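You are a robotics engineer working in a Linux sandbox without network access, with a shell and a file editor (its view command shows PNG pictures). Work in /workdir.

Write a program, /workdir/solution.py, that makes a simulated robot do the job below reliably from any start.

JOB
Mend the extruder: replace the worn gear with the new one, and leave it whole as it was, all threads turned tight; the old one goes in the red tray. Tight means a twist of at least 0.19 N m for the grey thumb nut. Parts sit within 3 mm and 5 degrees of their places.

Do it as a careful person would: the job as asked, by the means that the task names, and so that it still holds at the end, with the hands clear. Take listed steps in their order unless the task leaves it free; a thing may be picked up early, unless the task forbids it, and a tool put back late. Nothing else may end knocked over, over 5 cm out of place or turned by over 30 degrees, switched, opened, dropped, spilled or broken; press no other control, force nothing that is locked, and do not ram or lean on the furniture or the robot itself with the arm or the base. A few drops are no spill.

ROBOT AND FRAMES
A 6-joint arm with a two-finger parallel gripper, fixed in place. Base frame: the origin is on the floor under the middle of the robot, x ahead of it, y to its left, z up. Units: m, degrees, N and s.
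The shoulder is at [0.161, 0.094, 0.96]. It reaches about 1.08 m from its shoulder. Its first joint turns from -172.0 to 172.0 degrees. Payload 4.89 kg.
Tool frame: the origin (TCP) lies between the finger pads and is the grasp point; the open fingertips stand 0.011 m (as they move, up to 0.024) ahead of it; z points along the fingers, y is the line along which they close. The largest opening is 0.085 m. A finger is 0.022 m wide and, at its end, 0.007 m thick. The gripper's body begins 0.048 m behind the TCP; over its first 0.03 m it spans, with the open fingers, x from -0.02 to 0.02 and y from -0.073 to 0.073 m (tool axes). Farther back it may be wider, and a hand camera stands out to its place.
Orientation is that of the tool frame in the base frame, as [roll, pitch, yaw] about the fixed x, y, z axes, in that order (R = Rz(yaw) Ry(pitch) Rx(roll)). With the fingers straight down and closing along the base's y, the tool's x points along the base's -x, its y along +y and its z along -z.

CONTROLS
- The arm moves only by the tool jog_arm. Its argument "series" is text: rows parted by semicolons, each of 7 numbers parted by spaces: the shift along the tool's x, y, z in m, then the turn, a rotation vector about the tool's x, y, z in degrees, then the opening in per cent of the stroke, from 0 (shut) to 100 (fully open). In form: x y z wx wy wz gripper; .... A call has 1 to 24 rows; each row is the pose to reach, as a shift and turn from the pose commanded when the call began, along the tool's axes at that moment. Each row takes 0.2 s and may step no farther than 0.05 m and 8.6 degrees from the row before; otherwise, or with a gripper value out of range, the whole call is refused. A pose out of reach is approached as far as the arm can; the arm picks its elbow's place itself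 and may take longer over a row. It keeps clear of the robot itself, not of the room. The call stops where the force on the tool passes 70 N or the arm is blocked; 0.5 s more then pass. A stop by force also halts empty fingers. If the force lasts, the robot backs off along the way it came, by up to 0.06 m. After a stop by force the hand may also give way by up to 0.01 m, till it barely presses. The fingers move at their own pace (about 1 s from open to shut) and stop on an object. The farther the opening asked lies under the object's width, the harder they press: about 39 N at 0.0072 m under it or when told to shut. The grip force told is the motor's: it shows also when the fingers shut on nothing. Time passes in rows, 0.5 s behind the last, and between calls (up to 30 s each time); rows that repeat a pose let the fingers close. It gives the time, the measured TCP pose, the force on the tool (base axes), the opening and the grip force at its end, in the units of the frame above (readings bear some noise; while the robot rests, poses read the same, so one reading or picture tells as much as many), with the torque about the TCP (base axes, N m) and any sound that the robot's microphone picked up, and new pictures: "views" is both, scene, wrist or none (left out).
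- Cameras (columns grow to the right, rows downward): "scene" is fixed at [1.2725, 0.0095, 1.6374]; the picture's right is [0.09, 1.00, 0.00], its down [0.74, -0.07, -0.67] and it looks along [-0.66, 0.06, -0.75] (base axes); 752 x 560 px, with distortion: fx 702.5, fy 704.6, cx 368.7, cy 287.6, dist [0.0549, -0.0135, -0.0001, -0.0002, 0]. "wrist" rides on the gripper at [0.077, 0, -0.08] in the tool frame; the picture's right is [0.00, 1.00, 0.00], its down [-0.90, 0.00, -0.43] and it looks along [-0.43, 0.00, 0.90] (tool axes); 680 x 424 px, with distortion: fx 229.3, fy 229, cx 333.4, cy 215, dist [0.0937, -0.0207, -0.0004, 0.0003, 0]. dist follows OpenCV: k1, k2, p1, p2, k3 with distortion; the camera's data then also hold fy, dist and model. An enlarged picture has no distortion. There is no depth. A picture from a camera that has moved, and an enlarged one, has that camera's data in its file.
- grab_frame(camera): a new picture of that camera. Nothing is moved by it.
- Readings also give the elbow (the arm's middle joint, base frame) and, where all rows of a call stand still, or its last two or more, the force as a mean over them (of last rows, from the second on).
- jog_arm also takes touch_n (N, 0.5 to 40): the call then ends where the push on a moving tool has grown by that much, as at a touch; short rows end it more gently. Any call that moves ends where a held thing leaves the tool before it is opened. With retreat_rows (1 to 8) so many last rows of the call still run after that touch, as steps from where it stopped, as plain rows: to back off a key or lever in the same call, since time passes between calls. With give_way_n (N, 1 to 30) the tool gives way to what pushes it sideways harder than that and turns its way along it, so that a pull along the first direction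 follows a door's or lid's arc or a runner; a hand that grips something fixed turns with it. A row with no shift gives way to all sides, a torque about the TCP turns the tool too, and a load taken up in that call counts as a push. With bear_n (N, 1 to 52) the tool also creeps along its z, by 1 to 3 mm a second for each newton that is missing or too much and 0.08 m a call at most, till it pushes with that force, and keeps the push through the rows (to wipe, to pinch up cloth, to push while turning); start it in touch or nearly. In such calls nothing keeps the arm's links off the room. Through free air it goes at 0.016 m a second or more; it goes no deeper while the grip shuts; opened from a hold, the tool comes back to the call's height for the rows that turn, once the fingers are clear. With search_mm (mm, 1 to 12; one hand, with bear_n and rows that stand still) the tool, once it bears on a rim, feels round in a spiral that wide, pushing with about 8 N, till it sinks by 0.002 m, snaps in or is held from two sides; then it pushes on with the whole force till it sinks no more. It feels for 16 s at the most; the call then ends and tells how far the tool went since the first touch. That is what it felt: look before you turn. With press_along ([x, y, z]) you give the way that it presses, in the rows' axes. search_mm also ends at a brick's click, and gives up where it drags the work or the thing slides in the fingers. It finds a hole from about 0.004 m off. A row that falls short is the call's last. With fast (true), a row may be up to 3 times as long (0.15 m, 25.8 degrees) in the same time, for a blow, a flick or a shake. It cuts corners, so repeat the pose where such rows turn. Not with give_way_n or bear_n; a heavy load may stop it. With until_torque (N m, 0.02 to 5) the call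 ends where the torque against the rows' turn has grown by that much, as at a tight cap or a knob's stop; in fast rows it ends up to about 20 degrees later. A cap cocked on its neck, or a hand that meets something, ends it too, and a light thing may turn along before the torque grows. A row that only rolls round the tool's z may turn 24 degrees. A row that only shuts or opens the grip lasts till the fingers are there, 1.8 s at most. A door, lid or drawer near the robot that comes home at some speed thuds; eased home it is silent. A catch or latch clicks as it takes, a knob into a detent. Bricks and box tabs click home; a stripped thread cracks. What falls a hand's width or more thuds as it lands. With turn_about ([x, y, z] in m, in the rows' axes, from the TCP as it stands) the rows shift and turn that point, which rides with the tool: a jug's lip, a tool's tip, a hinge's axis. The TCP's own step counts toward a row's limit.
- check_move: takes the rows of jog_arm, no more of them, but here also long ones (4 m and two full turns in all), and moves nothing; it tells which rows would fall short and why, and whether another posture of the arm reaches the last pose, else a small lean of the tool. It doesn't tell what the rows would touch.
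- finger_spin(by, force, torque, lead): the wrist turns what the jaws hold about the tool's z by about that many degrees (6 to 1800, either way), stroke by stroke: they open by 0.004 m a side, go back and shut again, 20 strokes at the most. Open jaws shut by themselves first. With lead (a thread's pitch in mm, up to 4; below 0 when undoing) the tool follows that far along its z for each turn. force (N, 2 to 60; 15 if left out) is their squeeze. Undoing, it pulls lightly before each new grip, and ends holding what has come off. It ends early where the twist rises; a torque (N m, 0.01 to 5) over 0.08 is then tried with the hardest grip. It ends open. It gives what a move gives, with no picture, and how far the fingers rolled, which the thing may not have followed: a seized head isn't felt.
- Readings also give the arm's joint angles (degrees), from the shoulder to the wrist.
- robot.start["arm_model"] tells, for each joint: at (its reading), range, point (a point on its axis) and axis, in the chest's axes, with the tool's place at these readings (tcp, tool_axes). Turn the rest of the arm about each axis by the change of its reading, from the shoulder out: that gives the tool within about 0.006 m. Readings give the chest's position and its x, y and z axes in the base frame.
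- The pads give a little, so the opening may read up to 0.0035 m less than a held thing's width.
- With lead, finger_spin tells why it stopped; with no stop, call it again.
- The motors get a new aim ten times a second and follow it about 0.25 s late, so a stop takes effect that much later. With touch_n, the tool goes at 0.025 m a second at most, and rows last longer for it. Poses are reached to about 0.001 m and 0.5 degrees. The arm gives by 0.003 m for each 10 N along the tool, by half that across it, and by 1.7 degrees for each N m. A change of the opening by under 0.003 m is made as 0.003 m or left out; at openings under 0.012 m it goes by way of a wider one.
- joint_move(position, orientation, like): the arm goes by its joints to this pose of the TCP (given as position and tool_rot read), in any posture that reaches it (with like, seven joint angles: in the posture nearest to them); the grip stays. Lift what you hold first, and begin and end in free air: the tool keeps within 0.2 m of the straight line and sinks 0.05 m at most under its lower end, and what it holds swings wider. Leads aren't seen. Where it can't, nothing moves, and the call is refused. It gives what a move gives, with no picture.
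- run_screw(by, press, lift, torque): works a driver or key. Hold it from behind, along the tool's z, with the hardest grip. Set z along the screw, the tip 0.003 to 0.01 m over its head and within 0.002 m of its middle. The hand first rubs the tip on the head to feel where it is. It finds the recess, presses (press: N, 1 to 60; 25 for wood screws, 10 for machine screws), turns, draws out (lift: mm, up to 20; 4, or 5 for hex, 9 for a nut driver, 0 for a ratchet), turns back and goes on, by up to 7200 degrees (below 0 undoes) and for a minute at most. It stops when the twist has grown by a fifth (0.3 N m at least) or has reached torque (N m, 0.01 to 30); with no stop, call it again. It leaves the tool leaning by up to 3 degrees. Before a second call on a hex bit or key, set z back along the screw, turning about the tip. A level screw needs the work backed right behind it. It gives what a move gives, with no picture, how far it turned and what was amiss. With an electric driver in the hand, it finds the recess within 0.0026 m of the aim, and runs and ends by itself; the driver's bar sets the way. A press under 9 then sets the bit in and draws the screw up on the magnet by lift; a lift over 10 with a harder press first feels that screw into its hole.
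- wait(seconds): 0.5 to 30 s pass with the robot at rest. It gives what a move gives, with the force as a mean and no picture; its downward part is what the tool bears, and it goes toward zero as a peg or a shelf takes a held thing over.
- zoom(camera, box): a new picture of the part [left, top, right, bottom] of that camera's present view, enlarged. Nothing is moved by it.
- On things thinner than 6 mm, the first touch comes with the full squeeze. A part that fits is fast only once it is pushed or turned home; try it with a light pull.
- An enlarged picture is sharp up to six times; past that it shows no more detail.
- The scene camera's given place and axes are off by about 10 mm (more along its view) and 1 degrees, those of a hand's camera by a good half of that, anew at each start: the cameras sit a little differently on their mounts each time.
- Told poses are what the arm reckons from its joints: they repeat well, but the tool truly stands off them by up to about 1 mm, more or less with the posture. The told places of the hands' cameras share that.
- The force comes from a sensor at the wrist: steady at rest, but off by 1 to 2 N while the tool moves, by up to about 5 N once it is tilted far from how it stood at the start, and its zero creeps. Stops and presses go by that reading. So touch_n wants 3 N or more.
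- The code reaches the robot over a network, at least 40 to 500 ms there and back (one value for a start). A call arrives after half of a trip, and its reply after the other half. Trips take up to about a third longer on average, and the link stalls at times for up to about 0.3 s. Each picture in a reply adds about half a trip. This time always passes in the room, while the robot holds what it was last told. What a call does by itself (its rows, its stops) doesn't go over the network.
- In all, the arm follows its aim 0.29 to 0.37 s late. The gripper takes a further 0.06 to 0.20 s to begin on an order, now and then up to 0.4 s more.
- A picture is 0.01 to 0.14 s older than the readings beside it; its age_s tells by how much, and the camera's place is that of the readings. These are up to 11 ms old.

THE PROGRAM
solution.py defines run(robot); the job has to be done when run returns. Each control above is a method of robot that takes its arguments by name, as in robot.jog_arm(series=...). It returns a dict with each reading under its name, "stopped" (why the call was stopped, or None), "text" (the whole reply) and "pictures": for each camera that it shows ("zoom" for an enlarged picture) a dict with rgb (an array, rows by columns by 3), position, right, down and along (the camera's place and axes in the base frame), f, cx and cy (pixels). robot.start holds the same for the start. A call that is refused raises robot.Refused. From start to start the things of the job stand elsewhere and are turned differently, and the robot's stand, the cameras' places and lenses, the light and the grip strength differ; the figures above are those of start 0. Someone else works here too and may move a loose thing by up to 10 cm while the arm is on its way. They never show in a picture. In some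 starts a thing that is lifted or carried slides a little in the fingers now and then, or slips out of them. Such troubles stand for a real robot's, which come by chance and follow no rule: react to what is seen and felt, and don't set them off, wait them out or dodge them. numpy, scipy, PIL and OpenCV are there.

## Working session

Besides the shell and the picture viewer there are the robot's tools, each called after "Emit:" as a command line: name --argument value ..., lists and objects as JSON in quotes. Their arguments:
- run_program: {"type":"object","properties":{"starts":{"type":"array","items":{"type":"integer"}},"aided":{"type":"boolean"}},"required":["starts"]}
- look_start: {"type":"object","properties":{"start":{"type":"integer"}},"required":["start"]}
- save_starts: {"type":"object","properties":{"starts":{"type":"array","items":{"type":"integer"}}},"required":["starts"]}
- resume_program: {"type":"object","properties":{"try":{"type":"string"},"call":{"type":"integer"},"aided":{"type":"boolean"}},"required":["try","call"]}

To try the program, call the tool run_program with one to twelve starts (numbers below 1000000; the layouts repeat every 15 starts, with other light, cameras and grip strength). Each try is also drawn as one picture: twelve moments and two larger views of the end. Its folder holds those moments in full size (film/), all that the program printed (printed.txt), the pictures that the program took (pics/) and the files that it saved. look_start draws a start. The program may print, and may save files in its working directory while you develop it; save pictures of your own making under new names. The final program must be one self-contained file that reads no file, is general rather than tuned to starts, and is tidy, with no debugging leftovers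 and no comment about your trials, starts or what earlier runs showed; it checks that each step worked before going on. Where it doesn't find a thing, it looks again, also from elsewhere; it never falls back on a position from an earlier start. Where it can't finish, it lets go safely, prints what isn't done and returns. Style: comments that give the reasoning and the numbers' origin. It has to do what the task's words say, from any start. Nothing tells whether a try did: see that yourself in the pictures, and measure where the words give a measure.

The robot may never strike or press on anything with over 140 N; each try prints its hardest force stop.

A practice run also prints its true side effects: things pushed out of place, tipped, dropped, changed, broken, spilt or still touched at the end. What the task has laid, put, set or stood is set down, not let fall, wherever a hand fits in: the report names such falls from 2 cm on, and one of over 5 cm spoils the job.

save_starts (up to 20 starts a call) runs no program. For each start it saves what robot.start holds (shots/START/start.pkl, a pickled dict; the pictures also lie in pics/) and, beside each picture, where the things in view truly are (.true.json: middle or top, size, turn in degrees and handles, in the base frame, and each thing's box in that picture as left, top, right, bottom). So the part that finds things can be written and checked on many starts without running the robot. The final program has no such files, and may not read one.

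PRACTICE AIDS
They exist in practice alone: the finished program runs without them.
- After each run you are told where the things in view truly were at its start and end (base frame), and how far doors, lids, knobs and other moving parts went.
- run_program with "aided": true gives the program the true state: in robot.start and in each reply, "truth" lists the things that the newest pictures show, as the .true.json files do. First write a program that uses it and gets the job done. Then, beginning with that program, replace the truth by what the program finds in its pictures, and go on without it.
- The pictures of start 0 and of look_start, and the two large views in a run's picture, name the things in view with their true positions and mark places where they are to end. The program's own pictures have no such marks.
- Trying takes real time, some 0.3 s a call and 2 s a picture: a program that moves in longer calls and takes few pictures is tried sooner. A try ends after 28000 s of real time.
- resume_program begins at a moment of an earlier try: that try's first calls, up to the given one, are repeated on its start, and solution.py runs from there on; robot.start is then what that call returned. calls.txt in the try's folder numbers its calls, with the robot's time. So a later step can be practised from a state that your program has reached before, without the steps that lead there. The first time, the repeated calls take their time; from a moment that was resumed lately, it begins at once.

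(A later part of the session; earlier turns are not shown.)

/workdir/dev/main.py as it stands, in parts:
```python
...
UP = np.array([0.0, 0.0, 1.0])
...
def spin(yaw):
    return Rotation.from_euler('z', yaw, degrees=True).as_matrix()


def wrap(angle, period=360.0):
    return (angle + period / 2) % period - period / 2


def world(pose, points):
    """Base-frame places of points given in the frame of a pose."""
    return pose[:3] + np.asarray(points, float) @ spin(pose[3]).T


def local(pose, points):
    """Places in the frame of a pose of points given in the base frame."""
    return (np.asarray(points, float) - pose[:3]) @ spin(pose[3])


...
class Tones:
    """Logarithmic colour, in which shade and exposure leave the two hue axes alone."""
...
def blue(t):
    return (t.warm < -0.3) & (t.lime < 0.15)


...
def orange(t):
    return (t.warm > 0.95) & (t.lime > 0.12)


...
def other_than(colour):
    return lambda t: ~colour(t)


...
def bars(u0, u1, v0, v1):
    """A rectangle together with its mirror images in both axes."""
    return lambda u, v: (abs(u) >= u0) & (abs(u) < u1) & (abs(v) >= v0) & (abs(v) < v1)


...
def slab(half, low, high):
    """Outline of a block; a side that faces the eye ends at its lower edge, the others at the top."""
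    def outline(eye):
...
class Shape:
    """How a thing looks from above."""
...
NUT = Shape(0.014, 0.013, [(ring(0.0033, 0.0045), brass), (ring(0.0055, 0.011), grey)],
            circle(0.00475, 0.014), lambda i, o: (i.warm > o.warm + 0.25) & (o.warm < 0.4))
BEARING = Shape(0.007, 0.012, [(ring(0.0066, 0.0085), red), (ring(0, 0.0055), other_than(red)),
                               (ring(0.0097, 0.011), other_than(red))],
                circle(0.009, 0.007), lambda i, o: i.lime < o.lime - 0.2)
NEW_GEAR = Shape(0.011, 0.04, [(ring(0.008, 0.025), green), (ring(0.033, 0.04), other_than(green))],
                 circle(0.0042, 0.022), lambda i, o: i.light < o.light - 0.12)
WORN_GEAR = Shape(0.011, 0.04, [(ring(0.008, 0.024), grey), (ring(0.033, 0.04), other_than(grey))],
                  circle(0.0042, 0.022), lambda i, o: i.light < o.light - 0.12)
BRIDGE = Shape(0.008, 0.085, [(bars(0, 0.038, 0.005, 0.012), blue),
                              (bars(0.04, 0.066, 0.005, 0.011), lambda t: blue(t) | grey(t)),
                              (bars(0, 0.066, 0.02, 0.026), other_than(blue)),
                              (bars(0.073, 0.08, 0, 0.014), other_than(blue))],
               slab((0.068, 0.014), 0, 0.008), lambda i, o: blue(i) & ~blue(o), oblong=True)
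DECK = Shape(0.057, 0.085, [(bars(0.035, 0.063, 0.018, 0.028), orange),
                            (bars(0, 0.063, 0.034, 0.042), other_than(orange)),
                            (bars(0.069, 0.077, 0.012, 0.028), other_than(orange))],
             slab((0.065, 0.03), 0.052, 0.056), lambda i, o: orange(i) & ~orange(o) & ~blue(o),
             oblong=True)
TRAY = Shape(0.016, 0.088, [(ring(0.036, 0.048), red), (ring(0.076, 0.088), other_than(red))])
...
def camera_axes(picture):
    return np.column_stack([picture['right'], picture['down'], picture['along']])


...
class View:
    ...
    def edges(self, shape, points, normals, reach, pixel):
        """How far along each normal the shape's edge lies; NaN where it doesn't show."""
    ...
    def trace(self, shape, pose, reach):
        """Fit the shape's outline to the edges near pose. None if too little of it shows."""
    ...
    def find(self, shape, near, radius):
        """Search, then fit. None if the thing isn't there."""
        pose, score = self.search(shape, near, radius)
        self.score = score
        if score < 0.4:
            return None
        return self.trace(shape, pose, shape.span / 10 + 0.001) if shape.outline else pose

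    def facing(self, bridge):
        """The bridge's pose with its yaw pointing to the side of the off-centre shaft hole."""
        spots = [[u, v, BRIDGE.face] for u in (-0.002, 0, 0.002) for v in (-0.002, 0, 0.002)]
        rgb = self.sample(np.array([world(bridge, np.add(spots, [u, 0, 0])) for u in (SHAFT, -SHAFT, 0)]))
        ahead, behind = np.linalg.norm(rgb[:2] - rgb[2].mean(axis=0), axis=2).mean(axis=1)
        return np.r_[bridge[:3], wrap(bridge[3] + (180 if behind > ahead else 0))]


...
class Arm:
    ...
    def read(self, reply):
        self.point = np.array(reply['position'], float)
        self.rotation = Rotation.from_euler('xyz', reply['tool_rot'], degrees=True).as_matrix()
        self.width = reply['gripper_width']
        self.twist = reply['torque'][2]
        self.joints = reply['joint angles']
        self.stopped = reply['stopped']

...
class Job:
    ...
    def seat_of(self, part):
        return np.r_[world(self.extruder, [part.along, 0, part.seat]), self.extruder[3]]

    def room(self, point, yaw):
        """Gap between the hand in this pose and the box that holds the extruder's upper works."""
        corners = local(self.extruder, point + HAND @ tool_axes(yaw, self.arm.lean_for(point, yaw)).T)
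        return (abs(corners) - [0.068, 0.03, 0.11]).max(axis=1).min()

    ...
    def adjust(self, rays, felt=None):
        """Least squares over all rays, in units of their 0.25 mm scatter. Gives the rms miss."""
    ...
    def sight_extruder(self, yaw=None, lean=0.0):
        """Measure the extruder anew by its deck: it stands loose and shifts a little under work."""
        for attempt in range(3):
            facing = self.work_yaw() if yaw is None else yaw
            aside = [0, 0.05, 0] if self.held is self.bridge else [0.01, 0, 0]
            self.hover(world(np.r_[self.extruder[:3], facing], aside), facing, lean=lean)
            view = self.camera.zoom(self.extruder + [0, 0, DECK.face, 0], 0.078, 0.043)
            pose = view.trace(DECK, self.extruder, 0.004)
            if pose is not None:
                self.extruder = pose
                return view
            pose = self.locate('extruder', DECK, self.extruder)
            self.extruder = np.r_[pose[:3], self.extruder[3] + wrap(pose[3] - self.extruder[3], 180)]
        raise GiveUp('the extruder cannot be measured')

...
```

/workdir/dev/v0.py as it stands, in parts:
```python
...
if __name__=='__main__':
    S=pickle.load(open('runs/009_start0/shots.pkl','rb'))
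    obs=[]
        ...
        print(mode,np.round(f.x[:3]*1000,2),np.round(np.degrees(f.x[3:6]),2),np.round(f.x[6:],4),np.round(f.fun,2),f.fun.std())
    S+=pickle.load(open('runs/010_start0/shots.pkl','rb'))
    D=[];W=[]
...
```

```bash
        self.sight_extruder()
        pose = self.seat_of(part)
        yaw = self.work_yaw() - 90 * part.shape.oblong
        self.hover(pose, yaw)
        arm.move(np.r_[pose[:2], self.bench + 0.14], yaw, 0)
        if part.shape is NUT:
            pose = self.close_look(part, pose, 0.006)
            if pose is None:
                raise Mishap('it is not on its stud')
        part.pose = pose
        self.close_on(part, pose, yaw)
        if part.shape is NUT:
            self.unscrew(part)
        part.seated = False
        clear = arm.point[2] + self.bench + part.pin + 0.005 - self.held_pose()[2]
        for _ in range(3):
            if not arm.feel(clear, 8, step=0.003):
                break
            self.check_hold()
        else:
            raise Mishap('it binds on its pin')
        self.rise()

    # ---- threads

    def regrip(self, nut, sense):
        """Open, swing the wrist back to the start of a stroke in the given sense, and shut again."""
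        arm = self.arm
        arm.grip(nut.opening)
        arm.roll(arm.roll_room()[0 if sense > 0 else 1])
        arm.grip(0)
        self.check_hold()

    def on_thread(self):
        """A light pull tells whether the held nut is on its thread."""
        arm = self.arm
        start = arm.aim.copy()
        arm.jog([[0, 0, -0.0008 * min(i, 5), 0, 0, 0] for i in range(1, 8)], touch_n=3)
        arm.aim[2] = arm.point[2] if arm.stopped else start[2] + 0.004
        self.check_hold()
        return bool(arm.stopped)

    def unscrew(self, nut):
        arm = self.arm
        turned = 0
        for _ in range(14):
            turned += arm.roll(arm.roll_room()[1], PITCH)
            if turned > 5 * 360 and not self.on_thread():
                self.grasp[:2] = 0
                return
            self.regrip(nut, 1)
        raise Mishap('it does not come off its thread')

    def screw_on(self, nut):
        arm = self.arm
        arm.roll(arm.roll_room()[0], 0, bear_n=4)
        self.regrip(nut, -1)
        arm.roll(arm.roll_room()[0], PITCH)
        if not self.on_thread():
            raise Mishap('the thread did not catch')
        nut.seated = True
        for _ in range(3):
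            self.regrip(nut, -1)
            arm.roll(arm.roll_room()[0], PITCH, until_torque=0.15)
        self.tighten(nut)

    def tighten(self, nut):
        arm = self.arm
        arm.grip(nut.opening)
        zero = arm.twist
        self.regrip(nut, -1)
        for _ in range(40):
            twist = arm.twist - zero
            if twist > TIGHT:
                return
            if arm.roll_room()[0] > -10:
                self.regrip(nut, -1)
            elif twist > 0.08:
                arm.roll(-np.clip((TIGHT + 0.02 - twist) / 0.02, 2, 8), PITCH, step=3)
            else:
                arm.roll(arm.roll_room()[0], PITCH, step=6, until_torque=0.1)
        raise GiveUp(f'the {nut.name} does not get tight')

    # ---- putting down

    def let_go(self):
        part, arm = self.held, self.arm
        part.pose = self.held_pose()
        arm.grip(part.opening)
        self.held = None
        self.rise()

    def set_down(self, pose):
        """Lower the held part till the surface at pose takes it, and let go."""
        part, arm = self.held, self.arm
        yaw = self.yaw_for(part, pose)
        point = self.tcp_for(pose, yaw)
        lean = max(arm.lean if part is self.new else 0, arm.lean_for(point + 0.03 * UP, yaw))
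        self.hover(point, yaw, lean=lean)
        arm.move(point + 0.03 * UP, yaw, lean)
        self.check_hold()
        if not arm.feel(point[2] + 0.008, 3, step=0.005) and not arm.feel(point[2] - 0.006, 3):
            self.check_hold()
            raise Mishap('nothing was there to take it')
        self.check_hold()
        if arm.point[2] > point[2] + 0.012:
            raise Mishap('something lies in the way')
        self.let_go()
        part.pose[2] = pose[2]

    def park(self, part):
        self.set_down(self.spot if self.spot is not None else self.free_spot(part))

    def discard(self, part):
        self.tray = self.locate('red tray', TRAY, self.tray)
        self.set_down(self.tray + [0, 0, 0.004, 0])

    def fit(self, part):
        """Put the held part over its pin and down on its seat."""
        arm = self.arm
        lean = arm.lean_for(part.pose[:3] + (part.hold + part.top - part.tips + 0.015) * UP, arm.yaw)
        yaw = wrap(self.extruder[3] - self.grasp[3]) if part.shape.oblong else self.work_yaw()
        self.sight_extruder(yaw, lean)
        self.check_hold()
        expected = self.held_pose()
        seen = self.close_look(part, expected, 0.004)
        if seen is None or np.linalg.norm(seen[:2] - expected[:2]) > 0.0015:
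            self.set_down(self.free_spot(part))
            raise Mishap('it has slid in the fingers')
        self.grasp[:3] = local(np.r_[arm.point, arm.measured_yaw()], seen[:3])
        seat = self.seat_of(part)
        if part.shape.oblong:
            self.grasp[3] += seen[3] - expected[3]
            yaw += wrap(seat[3] - self.grasp[3] - yaw)
        self.hover(self.tcp_for(seat, yaw), yaw, lean=lean)
        around = [0.0012 * np.array([np.cos(a), np.sin(a), 0]) for a in np.radians([0, 180, 90, 270])]
        for shift in [np.zeros(3)] * 2 + around:
            home = self.tcp_for(seat, yaw) + shift
            arm.settle(home + (part.pin - part.seat + 0.004) * UP, yaw, lean)
            arm.feel(home[2] - 0.003, 5)
            self.check_hold()
            if part is self.new:
                self.mesh(home[2])
            if arm.point[2] - home[2] < (0.0072 if part.shape is NUT else 0.0015):
                break
            arm.move(np.r_[arm.aim[:2], home[2] + part.pin - part.seat + 0.004], arm.yaw, lean)
        else:
            raise Mishap('it does not go over its pin')
        if part.shape is NUT:
            self.screw_on(part)
        part.seated = True
        self.let_go()

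    def mesh(self, home):
        """A gear that stands on the pinion's teeth, 11 mm high, is turned by quarter teeth till it drops."""
        arm = self.arm
        for _ in range(9):
            if not 0.0015 < arm.point[2] - home < 0.014:
                return
            axis = self.held_pose()
            arm.move(self.tcp_for(axis, arm.yaw + 3) * [1, 1, 0] + (home + 0.0135) * UP, arm.yaw + 3, arm.lean)
            arm.feel(home - 0.003, 5)
            self.check_hold()

    # ---- the whole job

    def transfer(self, part, deliver):
        for _ in range(6):
            try:
                self.spot = None
                if self.held is None:
                    if deliver == self.park:
                        self.spot = self.free_spot(part)
                    (self.pick_from_seat if part.seated else self.pick_from_bench)(part)
                deliver(part)
                return
            except Mishap as mishap:
                print(f'{part.name}: {mishap}')
                self.recover(part)
        raise GiveUp(f'the {part.name} could not be put in its place')

    def recover(self, part):
        arm = self.arm
        arm.rest(3)
        if self.held is not None and (arm.width < part.width - 0.006 or part.seated):
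            part.pose = np.r_[self.held_pose()[:2], self.bench, self.held_pose()[3]]
            self.held = None
        if self.held is None:
            arm.grip(part.opening)
        self.rise()

    def mend(self):
        self.survey()
        for part in (*self.nuts, self.bridge, self.bearing):
            self.transfer(part, self.park)
        self.transfer(self.worn, self.discard)
        for part in (self.new, self.bearing, self.bridge, *self.nuts[::-1]):
            self.transfer(part, self.fit)
        self.hover(self.within_reach(self.extruder[:2] - [0.12, 0]), height=0.28)


def run(robot):
    job = Job(robot)
    try:
        job.mend()
    except (GiveUp, Mishap, robot.Refused) as trouble:
        print('Not done:', trouble)
E
cat > dev/wrap.py <<'E'


# ======== development wrapper (not part of the program) ========
import functools, pickle, traceback
_run = run
np.set_printoptions(precision=4, suppress=True, linewidth=200)
_LOG = []
_STATE = dict(n=0, depth=0, clock=0.0, job=None)
def _s(v):
    if isinstance(v, np.ndarray): return '[' + ' '.join('%.4f' % x for x in v.ravel()[:8]) + ']'
    if isinstance(v, float): return '%.4f' % v
    if isinstance(v, Part): return v.name
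    if isinstance(v, Shape): return [k for k, s in globals().items() if s is v][0]
    if isinstance(v, (tuple, list)): return '(' + ','.join(_s(x) for x in v[:6]) + ')' if len(v) < 7 else '(..%d)' % len(v)
    if callable(v): return getattr(v, '__name__', 'fn')
    if isinstance(v, View): return 'view'
    return str(v)[:60]
def _trace(cls, name, enter=True):
    f = getattr(cls, name)
    @functools.wraps(f)
    def g(self, *a, **k):
        pad = ' ' * _STATE['depth']
        if enter: print('%s> %s %s  [#%d t=%.0f]' % (pad, name, ' '.join(_s(x) for x in a), _STATE['n'], _STATE['clock']))
        _STATE['depth'] += 1
        try: r = f(self, *a, **k)
        finally: _STATE['depth'] -= 1
        extra = ''
        if cls is View:
            extra = ' q=%s' % (getattr(self, 'quality', ''),) if name == 'trace' else ''
            _LOG.append(dict(call=getattr(self, 'call', 0), fn=name, shape=_s(a[0]), args=a[1:], eye=self.eye, axes=self.axes, out=r))
            extra += ' pic#%s' % getattr(self, 'call', 0)
        if name == 'adjust': extra = ' err=%s ext=%s' % (_s(self.camera.error * [1e3, 1e3, 1e3, 57.3, 57.3, 57.3]), _s(self.extruder))
        if name == 'settle': extra = ' miss=%s' % _s((self.point - a[0]) * 1000)
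        if name in ('feel', 'roll'): extra = ' p=%s tw=%.2f w=%.4f j6=%.0f %s' % (_s(self.point), self.twist, self.width, self.joints[6], (self.stopped or '')[:50])
        if r is not None or extra: print('%s< %s %s -> %s%s' % (pad, name, '' if enter else ' '.join(_s(x) for x in a), _s(r), extra))
        return r
    setattr(cls, name, g)
for _n in [n for n in vars(Job) if not n.startswith('_') and n not in ('rise', 'hover', 'work_yaw', 'seat_of', 'room', 'within_reach', 'sightings', 'check_hold', 'held_pose', 'tcp_for', 'yaw_for', 'adjust', 'regrip', 'scene') and callable(getattr(Job, n))]:
    _trace(Job, _n)
_trace(Job, 'adjust', False)
for _n in ('search', 'trace'): _trace(View, _n, False)
for _n in ('settle', 'feel', 'roll'): _trace(Arm, _n, False)
_vinit = View.__init__
def _vi(self, picture, *a, **k):
    _vinit(self, picture, *a, **k); self.call = picture.get('_call', 0)
View.__init__ = _vi
class _Proxy:
    def __init__(s, robot): s._r = robot; s.start = robot.start; s.Refused = robot.Refused; s.calls = []
    def __getattr__(s, name):
        f = getattr(s._r, name)
        def g(**k):
            r = f(**k); _STATE['n'] += 1; _STATE['clock'] = r.get('clock', _STATE['clock'])
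            for p in r.get('pictures', {}).values(): p['_call'] = _STATE['n']
            s.calls.append(dict(n=_STATE['n'], name=name, args=k, reply={a: b for a, b in r.items() if a != 'pictures'}))
            odd = [l for l in r['text'].split('\n') if not l.startswith(('clock', 'position', 'tool_rot', 'wrist_force', 'torque', 'gripper_width', 'grasp_force', 'joint', 'elbow', 'chest', 'mean force')) and 'changed by as much' not in l]
            if odd and name not in ('zoom', 'grab_frame'): print('   !! #%d %s' % (_STATE['n'], ' | '.join(odd)[:300]))
            return r
        return g
def run(robot):
    p = _Proxy(robot)
    try: _run(p)
    except Exception: traceback.print_exc(file=__import__('sys').stdout)
    finally:
        print('END t=%.0f calls=%d' % (_STATE['clock'], _STATE['n']))
        pickle.dump(dict(calls=p.calls, vision=_LOG), open('log.pkl', 'wb'))
E
cat > dev/t1.py <<'E'
import sys,pickle,json,time
sys.path.insert(0,'dev')
from main import *
np.set_printoptions(precision=4,suppress=True)
print(tool_axes(0,0),tool_axes(0,10)[:,2],tool_axes(90,0)[:,0],fingertip(0),fingertip(0.085),fingertip(0.022))
for s in range(20):
    d=pickle.load(open(f'shots/{s}/start.pkl','rb')); T={t['name']:t for t in json.load(open(f'shots/{s}/pics/000_scene.true.json'))['things']}
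    v=View(d['pictures']['scene']); t0=time.time(); o=[]
    for n,sh,z in (('blue bridge',BRIDGE,0.887),('new gear',NEW_GEAR,0.8),('tray',TRAY,0.8)):
        p,sc=v.search(sh,np.array([0.81,0,z,0]),0.5); c=T[n].get('centre',T[n].get('top')) if n in T else [0,0]
        o.append('%s %s %.0f %.2f'%(n[:4],np.round((p[:2]-c[:2])*1000),p[3],sc))
    print(s,' | '.join(o),round(time.time()-t0,1),d['arm_model']['point'][0])
E
python3 dev/t1.py
```

```text
[[-1.  0.  0.]
 [ 0.  1.  0.]
 [-0.  0. -1.]] [ 0.1736  0.     -0.9848] [-0. -1. -0.] 0.02423635208501674 0.011014202253363622 0.02423635208501674
0 blue [-5.  3.] -85 0.93 | new  [-5.  1.] 0 1.00 | tray [-7. -2.] 0 1.00 1.4 [0.06, 0.0, 0.0]
1 blue [  6. -30.] -85 0.91 | new  [ 10. -30.] 0 1.00 | tray [  9. -28.] 0 1.00 1.3 [0.06, 0.0, 0.0]
2 blue [-24. -19.] -85 0.86 | new  [-19. -18.] 0 1.00 | tray [-15. -16.] 0 1.00 1.3 [0.06, 0.0, 0.0]
3 blue [ 5. 14.] -85 0.91 | new  [ 6. 16.] 0 1.00 | tray [ 4. 13.] 0 1.00 1.2 [0.06, 0.0, 0.0]
4 blue [ 8. -9.] 85 0.88 | new  [  5. -10.] 0 1.00 | tray [  8. -12.] 0 1.00 1.3 [0.06, 0.0, 0.0]
5 blue [19.  4.] -90 0.88 | new  [18.  5.] 0 1.00 | tray [18. 10.] 0 1.00 1.4 [0.06, 0.0, 0.0]
6 blue [-5. 21.] -90 0.98 | new  [-10.  25.] 0 1.00 | tray [-12.  23.] 0 1.00 1.4 [0.06, 0.0, 0.0]
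7 blue [14. 40.] -90 0.90 | new  [10.  5.] 0 1.00 | tray [ 8. 11.] 0 1.00 1.3 [0.06, 0.0, 0.0]
8 blue [-5.  7.] -90 0.88 | new  [-5.  8.] 0 1.00 | tray [-7. 10.] 0 1.00 1.3 [0.06, 0.0, 0.0]
9 blue [-12.  13.] -90 0.83 | new  [-13.  17.] 0 1.00 | tray [-16.  19.] 0 1.00 1.3 [0.06, 0.0, 0.0]
10 blue [13.  5.] -90 0.96 | new  [13. 11.] 0 1.00 | tray [14. 10.] 0 1.00 1.4 [0.06, 0.0, 0.0]
11 blue [-6.  8.] -90 0.89 | new  [-5. 12.] 0 1.00 | tray [-4. 17.] 0 1.00 1.4 [0.06, 0.0, 0.0]
12 blue [  0. -19.] -90 0.90 | new  [  1. -23.] 0 1.00 | tray [ -1. -32.] 0 0.96 1.3 [0.06, 0.0, 0.0]
13 blue [-12. -25.] -85 0.90 | new  [-10. -28.] 0 1.00 | tray [ -9. -31.] 0 1.00 1.3 [0.06, 0.0, 0.0]
14 blue [ 16. -18.] -90 0.97 | new  [ 14. -14.] 0 1.00 | tray [ 15. -11.] 0 1.00 1.3 [0.06, 0.0, 0.0]
15 blue [40. 13.] -90 0.90 | new  [277. 304.] 0 0.65 | tray [45. 26.] 0 1.00 1.2 [0.06, 0.0, 0.0]
16 blue [  4. -17.] -85 0.92 | new  [  7. -16.] 0 1.00 | tray [  9. -15.] 0 1.00 1.3 [0.06, 0.0, 0.0]
17 blue [23.  3.] -85 0.89 | new  [24. -0.] 0 1.00 | tray [21.  1.] 0 1.00 1.2 [0.06, 0.0, 0.0]
18 blue [-11.   4.] -85 0.88 | new  [-8.  7.] 0 1.00 | tray [-7.  8.] 0 1.00 1.3 [0.06, 0.0, 0.0]
19 blue [ 16. -14.] -85 0.86 | new  [ 16. -12.] 0 1.00 | tray [ 16. -17.] 0 0.98 1.3 [0.06, 0.0, 0.0]
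```

```bash
cd /workdir; cat > dev/t2.py <<'E'
import sys,pickle,json,time
sys.path.insert(0,'dev')
from main import *
ims=[]
for s in (15,7):
    d=pickle.load(open(f'shots/{s}/start.pkl','rb')); im=d['pictures']['scene']['rgb']; t=Tones(cv2.GaussianBlur(im.astype(np.float32),(0,0),0.6))
    m=np.zeros_like(im)
    for f,c in ((grey,(90,90,90)),(brass,(120,120,0)),(blue,(0,0,255)),(green,(0,255,0)),(red,(255,0,0)),(orange,(255,160,0))): m[f(t)]=c
    ims.append(np.hstack([im,m]))
    if s==15:
        b=[t for t in json.load(open(f'shots/{s}/pics/000_scene.true.json'))['things'] if t['name']=='new gear'][0]['box']; print(im[b[1]:b[3]:6,b[0]:b[2]:6].tolist())
cv2.imwrite('pics/a.png',np.vstack(ims)[:,:,::-1])
E
python3 dev/t2.py
```

```text
[[[145, 128, 100], [138, 156, 115], [154, 144, 109], [173, 137, 106]], [[182, 179, 172], [111, 176, 133], [96, 164, 120], [89, 103, 70]], [[78, 78, 84], [49, 101, 83], [80, 149, 105], [41, 57, 34]], [[68, 101, 158], [92, 123, 171], [51, 47, 17], [119, 89, 68]]]
```

View /workdir/pics/a.png

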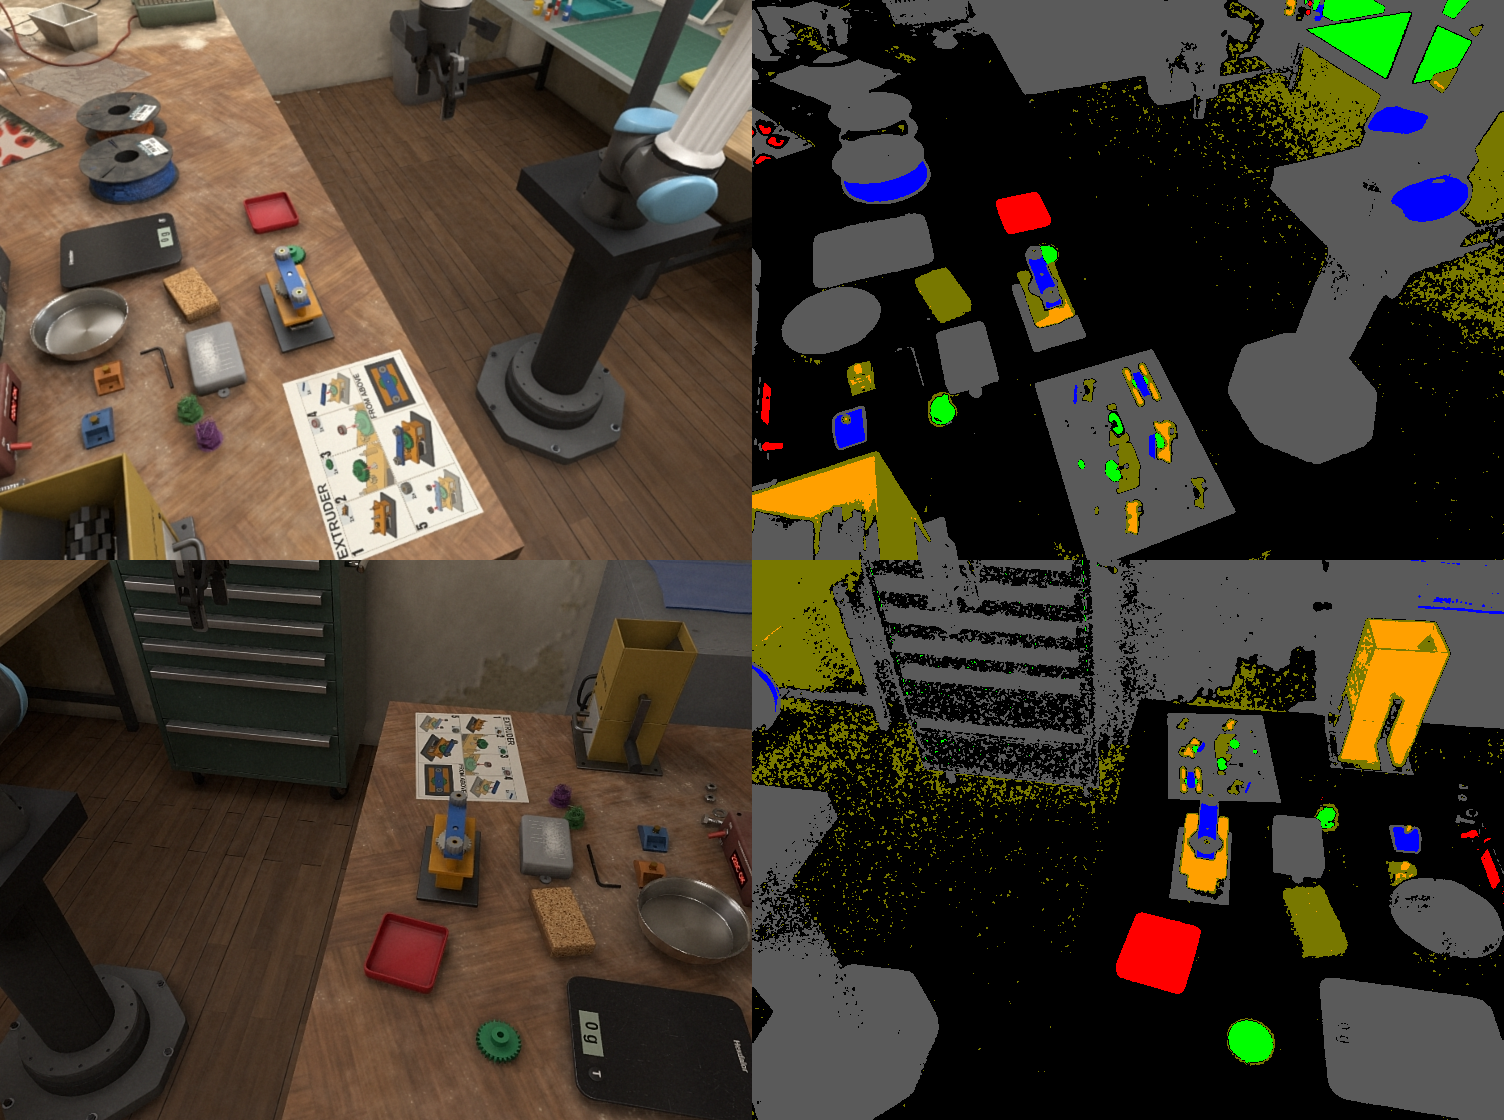

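```bash
cd /workdir; python3 - <<'E'
import re
s=open('dev/main.py').read()
s=s.replace("""    return (t.warm > 0.95) & (t.lime > 0.12)""","""    return (t.warm > 0.55) & (t.lime > 0.09)""")
s=s.replace("lambda i, o: orange(i) & ~orange(o) & ~blue(o)","lambda i, o: orange(i) & (o.lime < 0.6 * i.lime) & ~blue(o)")
open('dev/main.py','w').write(s)
E
cat > dev/t3.py <<'E'
import sys,pickle,json,time
sys.path.insert(0,'dev')
from main import *
import main
np.set_printoptions(precision=4,suppress=True,linewidth=200)
class R: start=pickle.load(open('shots/0/start.pkl','rb'))
job=Job(R); S=pickle.load(open('runs/009_start0/shots.pkl','rb'))+pickle.load(open('runs/010_start0/shots.pkl','rb'))
job.extruder=np.array([.82,.05,.8,-90])
def V(i): job.arm.point=S[i]['p']; return job.camera.view(S[i]['pic'])
rays=[]
for i in range(5):
    view=V(i)
    for nut in job.nuts:
        pose=view.find(NUT,job.seat_of(nut),0.02); print(i,pose,view.score,getattr(view,'quality',0))
        if pose is not None: rays.append((job.arm.point, camera_axes(view.picture), nut,(pose[:3] + NUT.face * UP - view.eye) @ view.axes))
    print(job.adjust(rays,0.8),job.camera.error*[1e3,1e3,1e3,57,57,57],job.extruder)
def sides(view,shape,pose):
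    pts,n=shape.outline(local(pose,view.eye)); px=np.linalg.norm(view.eye-pose[:3]-shape.face*UP)/view.picture['f']
    g=view.edges(shape,world(pose,pts),n@spin(pose[3]).T,0.003,px).reshape(4,-1)*1000
    return ' '.join('%5.2f(%2d)'%(np.nanmedian(x) if np.isfinite(x).any() else 0,np.isfinite(x).sum()) for x in g)
for i in (0,1,2,3,4,11,14,16,23,26):
    v=V(i); p=v.trace(DECK,job.extruder,0.004); print(i,S[i]['name'],local(job.extruder,v.eye),sides(v,DECK,job.extruder),p,v.quality)
b=job.seat_of(job.bridge)
for i in (0,1,2,3,4,11,12):
    v=V(i); p=v.trace(BRIDGE,b,0.004); print(i,S[i]['name'],sides(v,BRIDGE,b),p,v.quality,v.facing(b)[3])
for i,sh,p in ((5,NUT,[.82,-.004,.906]),(6,NUT,[.82,-.004,.929]),(7,NUT,[.72,-.03,.8]),(10,NUT,[.72,.02,.8]),(16,BEARING,[.82,.042,.88]),(17,BEARING,[.82,.042,.88]),(19,BEARING,[.82,.042,.9]),(20,BEARING,[.71,-.08,.8]),(25,WORN_GEAR,[.79,-.245,.804]),(28,NEW_GEAR,[.785,-.1,.8]),(30,NEW_GEAR,[.82,.042,.9135]),(24,TRAY,[.79,-.245,.8]),(25,TRAY,[.79,-.245,.8])):
    v=V(i); q=v.find(sh,np.r_[p,0],0.01); print(i,S[i]['name'],q,v.score,getattr(v,'quality',0), v.trace(sh,np.r_[p,0],0.004) if sh.outline else '',getattr(v,'quality',0))
E
python3 dev/t3.py 2>&1 | grep -v Warn
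```

```text
0 [ 0.8287 -0.0021  0.895   0.    ] 1.0 (48, 24.0, 0.05)
0 [0.8281 0.1089 0.895  0.    ] 1.0 (48, 24.0, 0.06)
5.0400366384636745e-06 [ 0.0094 -1.4885  3.1404  0.0524 -0.002   0.0003] [  0.8265   0.0533   0.8    -89.7351]
1 [0.8172 0.0022 0.895  0.    ] 1.0 (48, 24.0, -0.08)
1 [0.8166 0.1102 0.895  0.    ] 1.0 (47, 23.0, -0.06)
1.179275379376952e-05 [-3.1667 -6.9539  0.4356  0.1311 -0.0766  0.0124] [  0.8202   0.0499   0.8    -89.7509]
2 [ 0.8201 -0.0037  0.895   0.    ] 1.0 (48, 24.0, -0.07)
2 [0.8197 0.1041 0.895  0.    ] 0.9534883499145508 (48, 24.0, 0.14)
9.142388549824958e-05 [-2.8544 -7.4244  0.3395 -0.0125 -0.1403 -0.0384] [  0.8201   0.05     0.8    -89.728 ]
3 [ 0.8201 -0.0044  0.895   0.    ] 0.9941860437393188 (48, 24.0, -0.07)
3 [0.8196 0.1034 0.895  0.    ] 0.9767441749572754 (48, 24.0, -0.07)
0.00011638512277021686 [-3.6084 -7.7712  0.3812 -0.1486  0.1446  0.1627] [  0.8201   0.05     0.8    -89.8957]
4 [ 0.8198 -0.0046  0.895   0.    ] 0.9994239807128906 (48, 24.0, 0.19)
4 [0.8194 0.1038 0.895  0.    ] 1.0 (48, 24.0, -0.02)
0.0001685139553638655 [-2.7834 -7.4533  0.3892 -0.0016 -0.1133  0.1668] [  0.8199   0.0499   0.8    -89.9321]
0 cal [ 0.0009 -0.0637  0.2365] -0.19(10)  0.76(10)  0.00( 0)  0.00( 0) [  0.816    0.0503   0.8    -89.9845] (39, 10.3, -0.0)
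1 cal [0.0634 0.0023 0.2364]  0.87( 8) -0.07( 8)  2.98( 2)  0.00( 0) [  0.8234   0.0498   0.8    -89.7894] (31, 7.6, -0.06)
2 cal [0.0073 0.0636 0.2363]  0.29(10) -0.25(10)  0.00( 0)  0.00( 0) [  0.8241   0.0496   0.8    -89.9093] (46, 11.5, -0.01)
3 cal [ 0.0025 -0.0637  0.2961]  0.31(12)  0.27(12)  3.09(20)  0.00( 0) [  0.8159   0.05     0.8    -89.9525] (34, 10.1, -0.0)
4 cal [-0.0642 -0.0021  0.2367]  0.13( 8)  0.61( 8)  0.00( 0)  0.00( 0) [  0.8162   0.0504   0.8    -89.9942] (32, 7.7, -0.0)
11 bridge on [-0.0835 -0.0014  0.2365] -0.53( 7)  0.00( 0)  0.00( 0)  3.16(18) [  0.824    0.0504   0.8    -89.8224] (31, 7.9, 0.0)
14 bridge held [-0.0843 -0.0017  0.2363]  0.00( 0)  0.00( 0)  0.00( 0)  0.00( 0) None (18, -0.0, 0.0)
16 bare [ 0.009  -0.0843  0.2368] -0.14(17)  0.50(19)  2.59(21)  0.00( 0) [  0.8225   0.0501   0.8    -89.9053] (35, 11.9, 0.0)
23 gear held [ 0.0108 -0.0841  0.2159]  0.17(17)  0.12(16)  2.30( 9)  0.00( 0) [  0.8222   0.0498   0.8    -90.0016] (31, 4.7, -0.0)
26 empty [ 0.0103 -0.0832  0.2369] -0.13(17)  0.72(19)  2.67(24)  1.29( 1) [  0.8226   0.0506   0.8    -89.849 ] (38, 12.6, -0.0)
0 cal -0.44( 6)  0.30( 6)  0.17(16) -0.29(22) [  0.8201   0.0502   0.887  -89.8883] (52, 11.5, 0.0) -89.9321039520384
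1 cal  0.00( 0)  0.00( 0) -0.00(20) -0.04(18) None (38, 0.0, 0.0) -89.9321039520384
2 cal -0.27( 6) -0.29( 5) -0.19(13) -0.10(16) [  0.8199   0.0502   0.887  -90.0771] (28, 5.3, -0.0) -89.9321039520384
3 cal -0.05( 6) -0.25( 6) -0.05(16) -0.05(23) [  0.8199   0.0498   0.887  -89.947 ] (50, 11.3, -0.0) -89.9321039520384
4 cal  0.00( 0)  0.00( 0) -0.13(19)  0.16(21) None (40, -0.0, 0.0) -89.9321039520384
11 bridge on -0.04(22)  0.00( 0)  0.38(23) -0.42(23) [  0.8203   0.0499   0.887  -89.8529] (68, 22.0, -0.0) -89.9321039520384
12 bridge gripped -0.09(19)  0.00( 0)  0.05(22)  0.09(23) [  0.8199   0.05     0.887  -89.8654] (58, 18.0, 0.0) -89.9321039520384
5 nut off [ 0.8203 -0.0043  0.906   0.    ] 1.0 (48, 24.0, 0.07) [ 0.8203 -0.0043  0.906   0.    ] (48, 24.0, 0.07)
6 nut held [ 0.8201 -0.0038  0.929   0.    ] 1.0 (48, 24.0, 0.01) [ 0.8201 -0.0038  0.929   0.    ] (48, 24.0, 0.01)
7 nut parked [ 0.7205 -0.0293  0.8     0.    ] 1.0 (48, 24.0, -0.06) [ 0.7205 -0.0293  0.8     0.    ] (48, 24.0, -0.06)
10 nut parked [0.7207 0.0201 0.8    0.    ] 1.0 (48, 24.0, -0.02) [0.7207 0.0201 0.8    0.    ] (48, 24.0, -0.02)
16 bare [0.8195 0.0422 0.88   0.    ] 0.9795597195625305 (48, 24.0, 0.02) [0.8195 0.0422 0.88   0.    ] (48, 24.0, 0.02)
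17 bearing on [0.8198 0.0419 0.88   0.    ] 0.8109983205795288 (48, 24.0, 0.09) [0.8198 0.0419 0.88   0.    ] (48, 24.0, 0.09)
19 bearing held [0.819  0.0418 0.9    0.    ] 0.9999999403953552 (48, 24.0, 0.01) [0.819  0.0418 0.9    0.    ] (48, 24.0, 0.01)
20 bearing parked [ 0.7086 -0.0798  0.8     0.    ] 0.9999999403953552 (48, 24.0, 0.03) [ 0.7086 -0.0798  0.8     0.    ] (48, 24.0, 0.03)
25 tray [ 0.7905 -0.2445  0.804   0.    ] 1.0 (48, 24.0, -0.04) [ 0.7905 -0.2445  0.804   0.    ] (48, 24.0, -0.04)
28 new [ 0.7845 -0.1001  0.8     0.    ] 1.0 (48, 24.0, 0.05) [ 0.7845 -0.1001  0.8     0.    ] (48, 24.0, 0.05)
30 new held [0.8202 0.0415 0.9135 0.    ] 0.7715053558349609 (48, 24.0, 0.07) [0.8202 0.0415 0.9135 0.    ] (48, 24.0, 0.07)
24 tray [ 0.791 -0.244  0.8    0.   ] 0.8118811845779419 0  0
25 tray [ 0.791 -0.244  0.8    0.   ] 1.0 0  0
```

```bash
cd /workdir; cat >> dev/t3.py <<'E'
print('---')
import dataclasses
def gaps(x,ret=False):
    sh=dataclasses.replace(DECK,outline=slab((x[0],x[1]),x[2],x[3])); out=[]
    for i in (0,1,2,3,4,11,14,16,23,26):
        view=V(i); pose=job.extruder
        pts,n=sh.outline(local(pose,view.eye)); px=np.linalg.norm(view.eye-pose[:3]-sh.face*UP)/view.picture['f']
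        g=view.edges(sh,world(pose,pts),n@spin(pose[3]).T,0.002,px).reshape(4,-1)*1000
        if ret: print(i,sides(view,sh,pose),view.trace(sh,pose,0.004),view.quality)
        out+=[np.nanmedian(r) if np.isfinite(r).sum()>5 else 0 for r in g]
    return np.array(out)
f=least_squares(gaps,[0.0652,0.034,0.052,0.056],diff_step=0.003,loss='soft_l1',f_scale=0.3); print(f.x); gaps(f.x,True)
E
python3 dev/t3.py 2>&1 | grep -v Warn | sed -n '/---/,$p'
```

```text
---
[0.0658 0.0338 0.0488 0.0543]
0 -0.44(11)  0.56(11)  0.00( 0) -0.34(23) [  0.8203   0.0504   0.8    -89.9812] (45, 11.4, -0.0)
1  0.08(10)  0.31(10)  0.03(24)  0.19(24) [  0.8198   0.05     0.8    -89.81  ] (62, 14.6, 0.0)
2 -0.01(11) -0.40(11) -0.06(23)  0.00( 0) [  0.8198   0.0497   0.8    -89.9308] (44, 10.9, -0.0)
3 -0.08(12) -0.08(10) -0.05(21) -0.14(22) [  0.82     0.0499   0.8    -89.9416] (62, 15.1, -0.0)
4  0.43( 9) -0.19(10) -0.01(24)  0.22(24) [  0.8198   0.0496   0.8    -89.9044] (63, 14.6, 0.0)
11  0.03( 9)  0.00( 0)  0.57(23) -0.34(23) [  0.8204   0.0498   0.8    -89.883 ] (55, 9.0, -0.0)
14  0.00( 0)  0.00( 0)  0.26(18)  0.02(18) None (36, 0.0, -0.0)
16 -0.45(18)  0.38(21) -0.15(21)  0.12(23) [  0.8198   0.0503   0.8    -89.8957] (73, 24.2, -0.0)
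23 -0.09(17)  0.09(16) -0.30( 9)  0.00( 0) None (27, 2.8, -0.01)
26 -0.45(17)  0.61(20) -0.07(24)  0.16(23) [  0.8198   0.0504   0.8    -89.8592] (75, 23.7, -0.0)
```

```bash
cd /workdir; python3 - <<'E'
s=open('dev/main.py').read()
s=s.replace("""[(bars(0.035, 0.063, 0.018, 0.028), orange),
                            (bars(0, 0.063, 0.034, 0.042), other_than(orange)),
                            (bars(0.069, 0.077, 0.012, 0.028), other_than(orange))],
             slab((0.065, 0.03), 0.052, 0.056)""","""[(bars(0.035, 0.063, 0.022, 0.032), orange),
                            (bars(0, 0.063, 0.038, 0.046), other_than(orange)),
                            (bars(0.07, 0.078, 0.018, 0.032), other_than(orange))],
             slab((0.0658, 0.0338), 0.049, 0.0543)""").replace("DECK = Shape(0.057","DECK = Shape(0.055").replace("[0.068, 0.03, 0.11]","[0.068, 0.034, 0.11]").replace("0.078, 0.043)","0.078, 0.046)")
open('dev/main.py','w').write(s)
E
cat > dev/build.sh <<'E'
#!/bin/bash
cd /workdir; cat dev/main.py dev/wrap.py > solution.py; python3 -m py_compile solution.py && echo built; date
E
chmod +x dev/build.sh; dev/build.sh
```

```text
built
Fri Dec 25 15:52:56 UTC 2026
```

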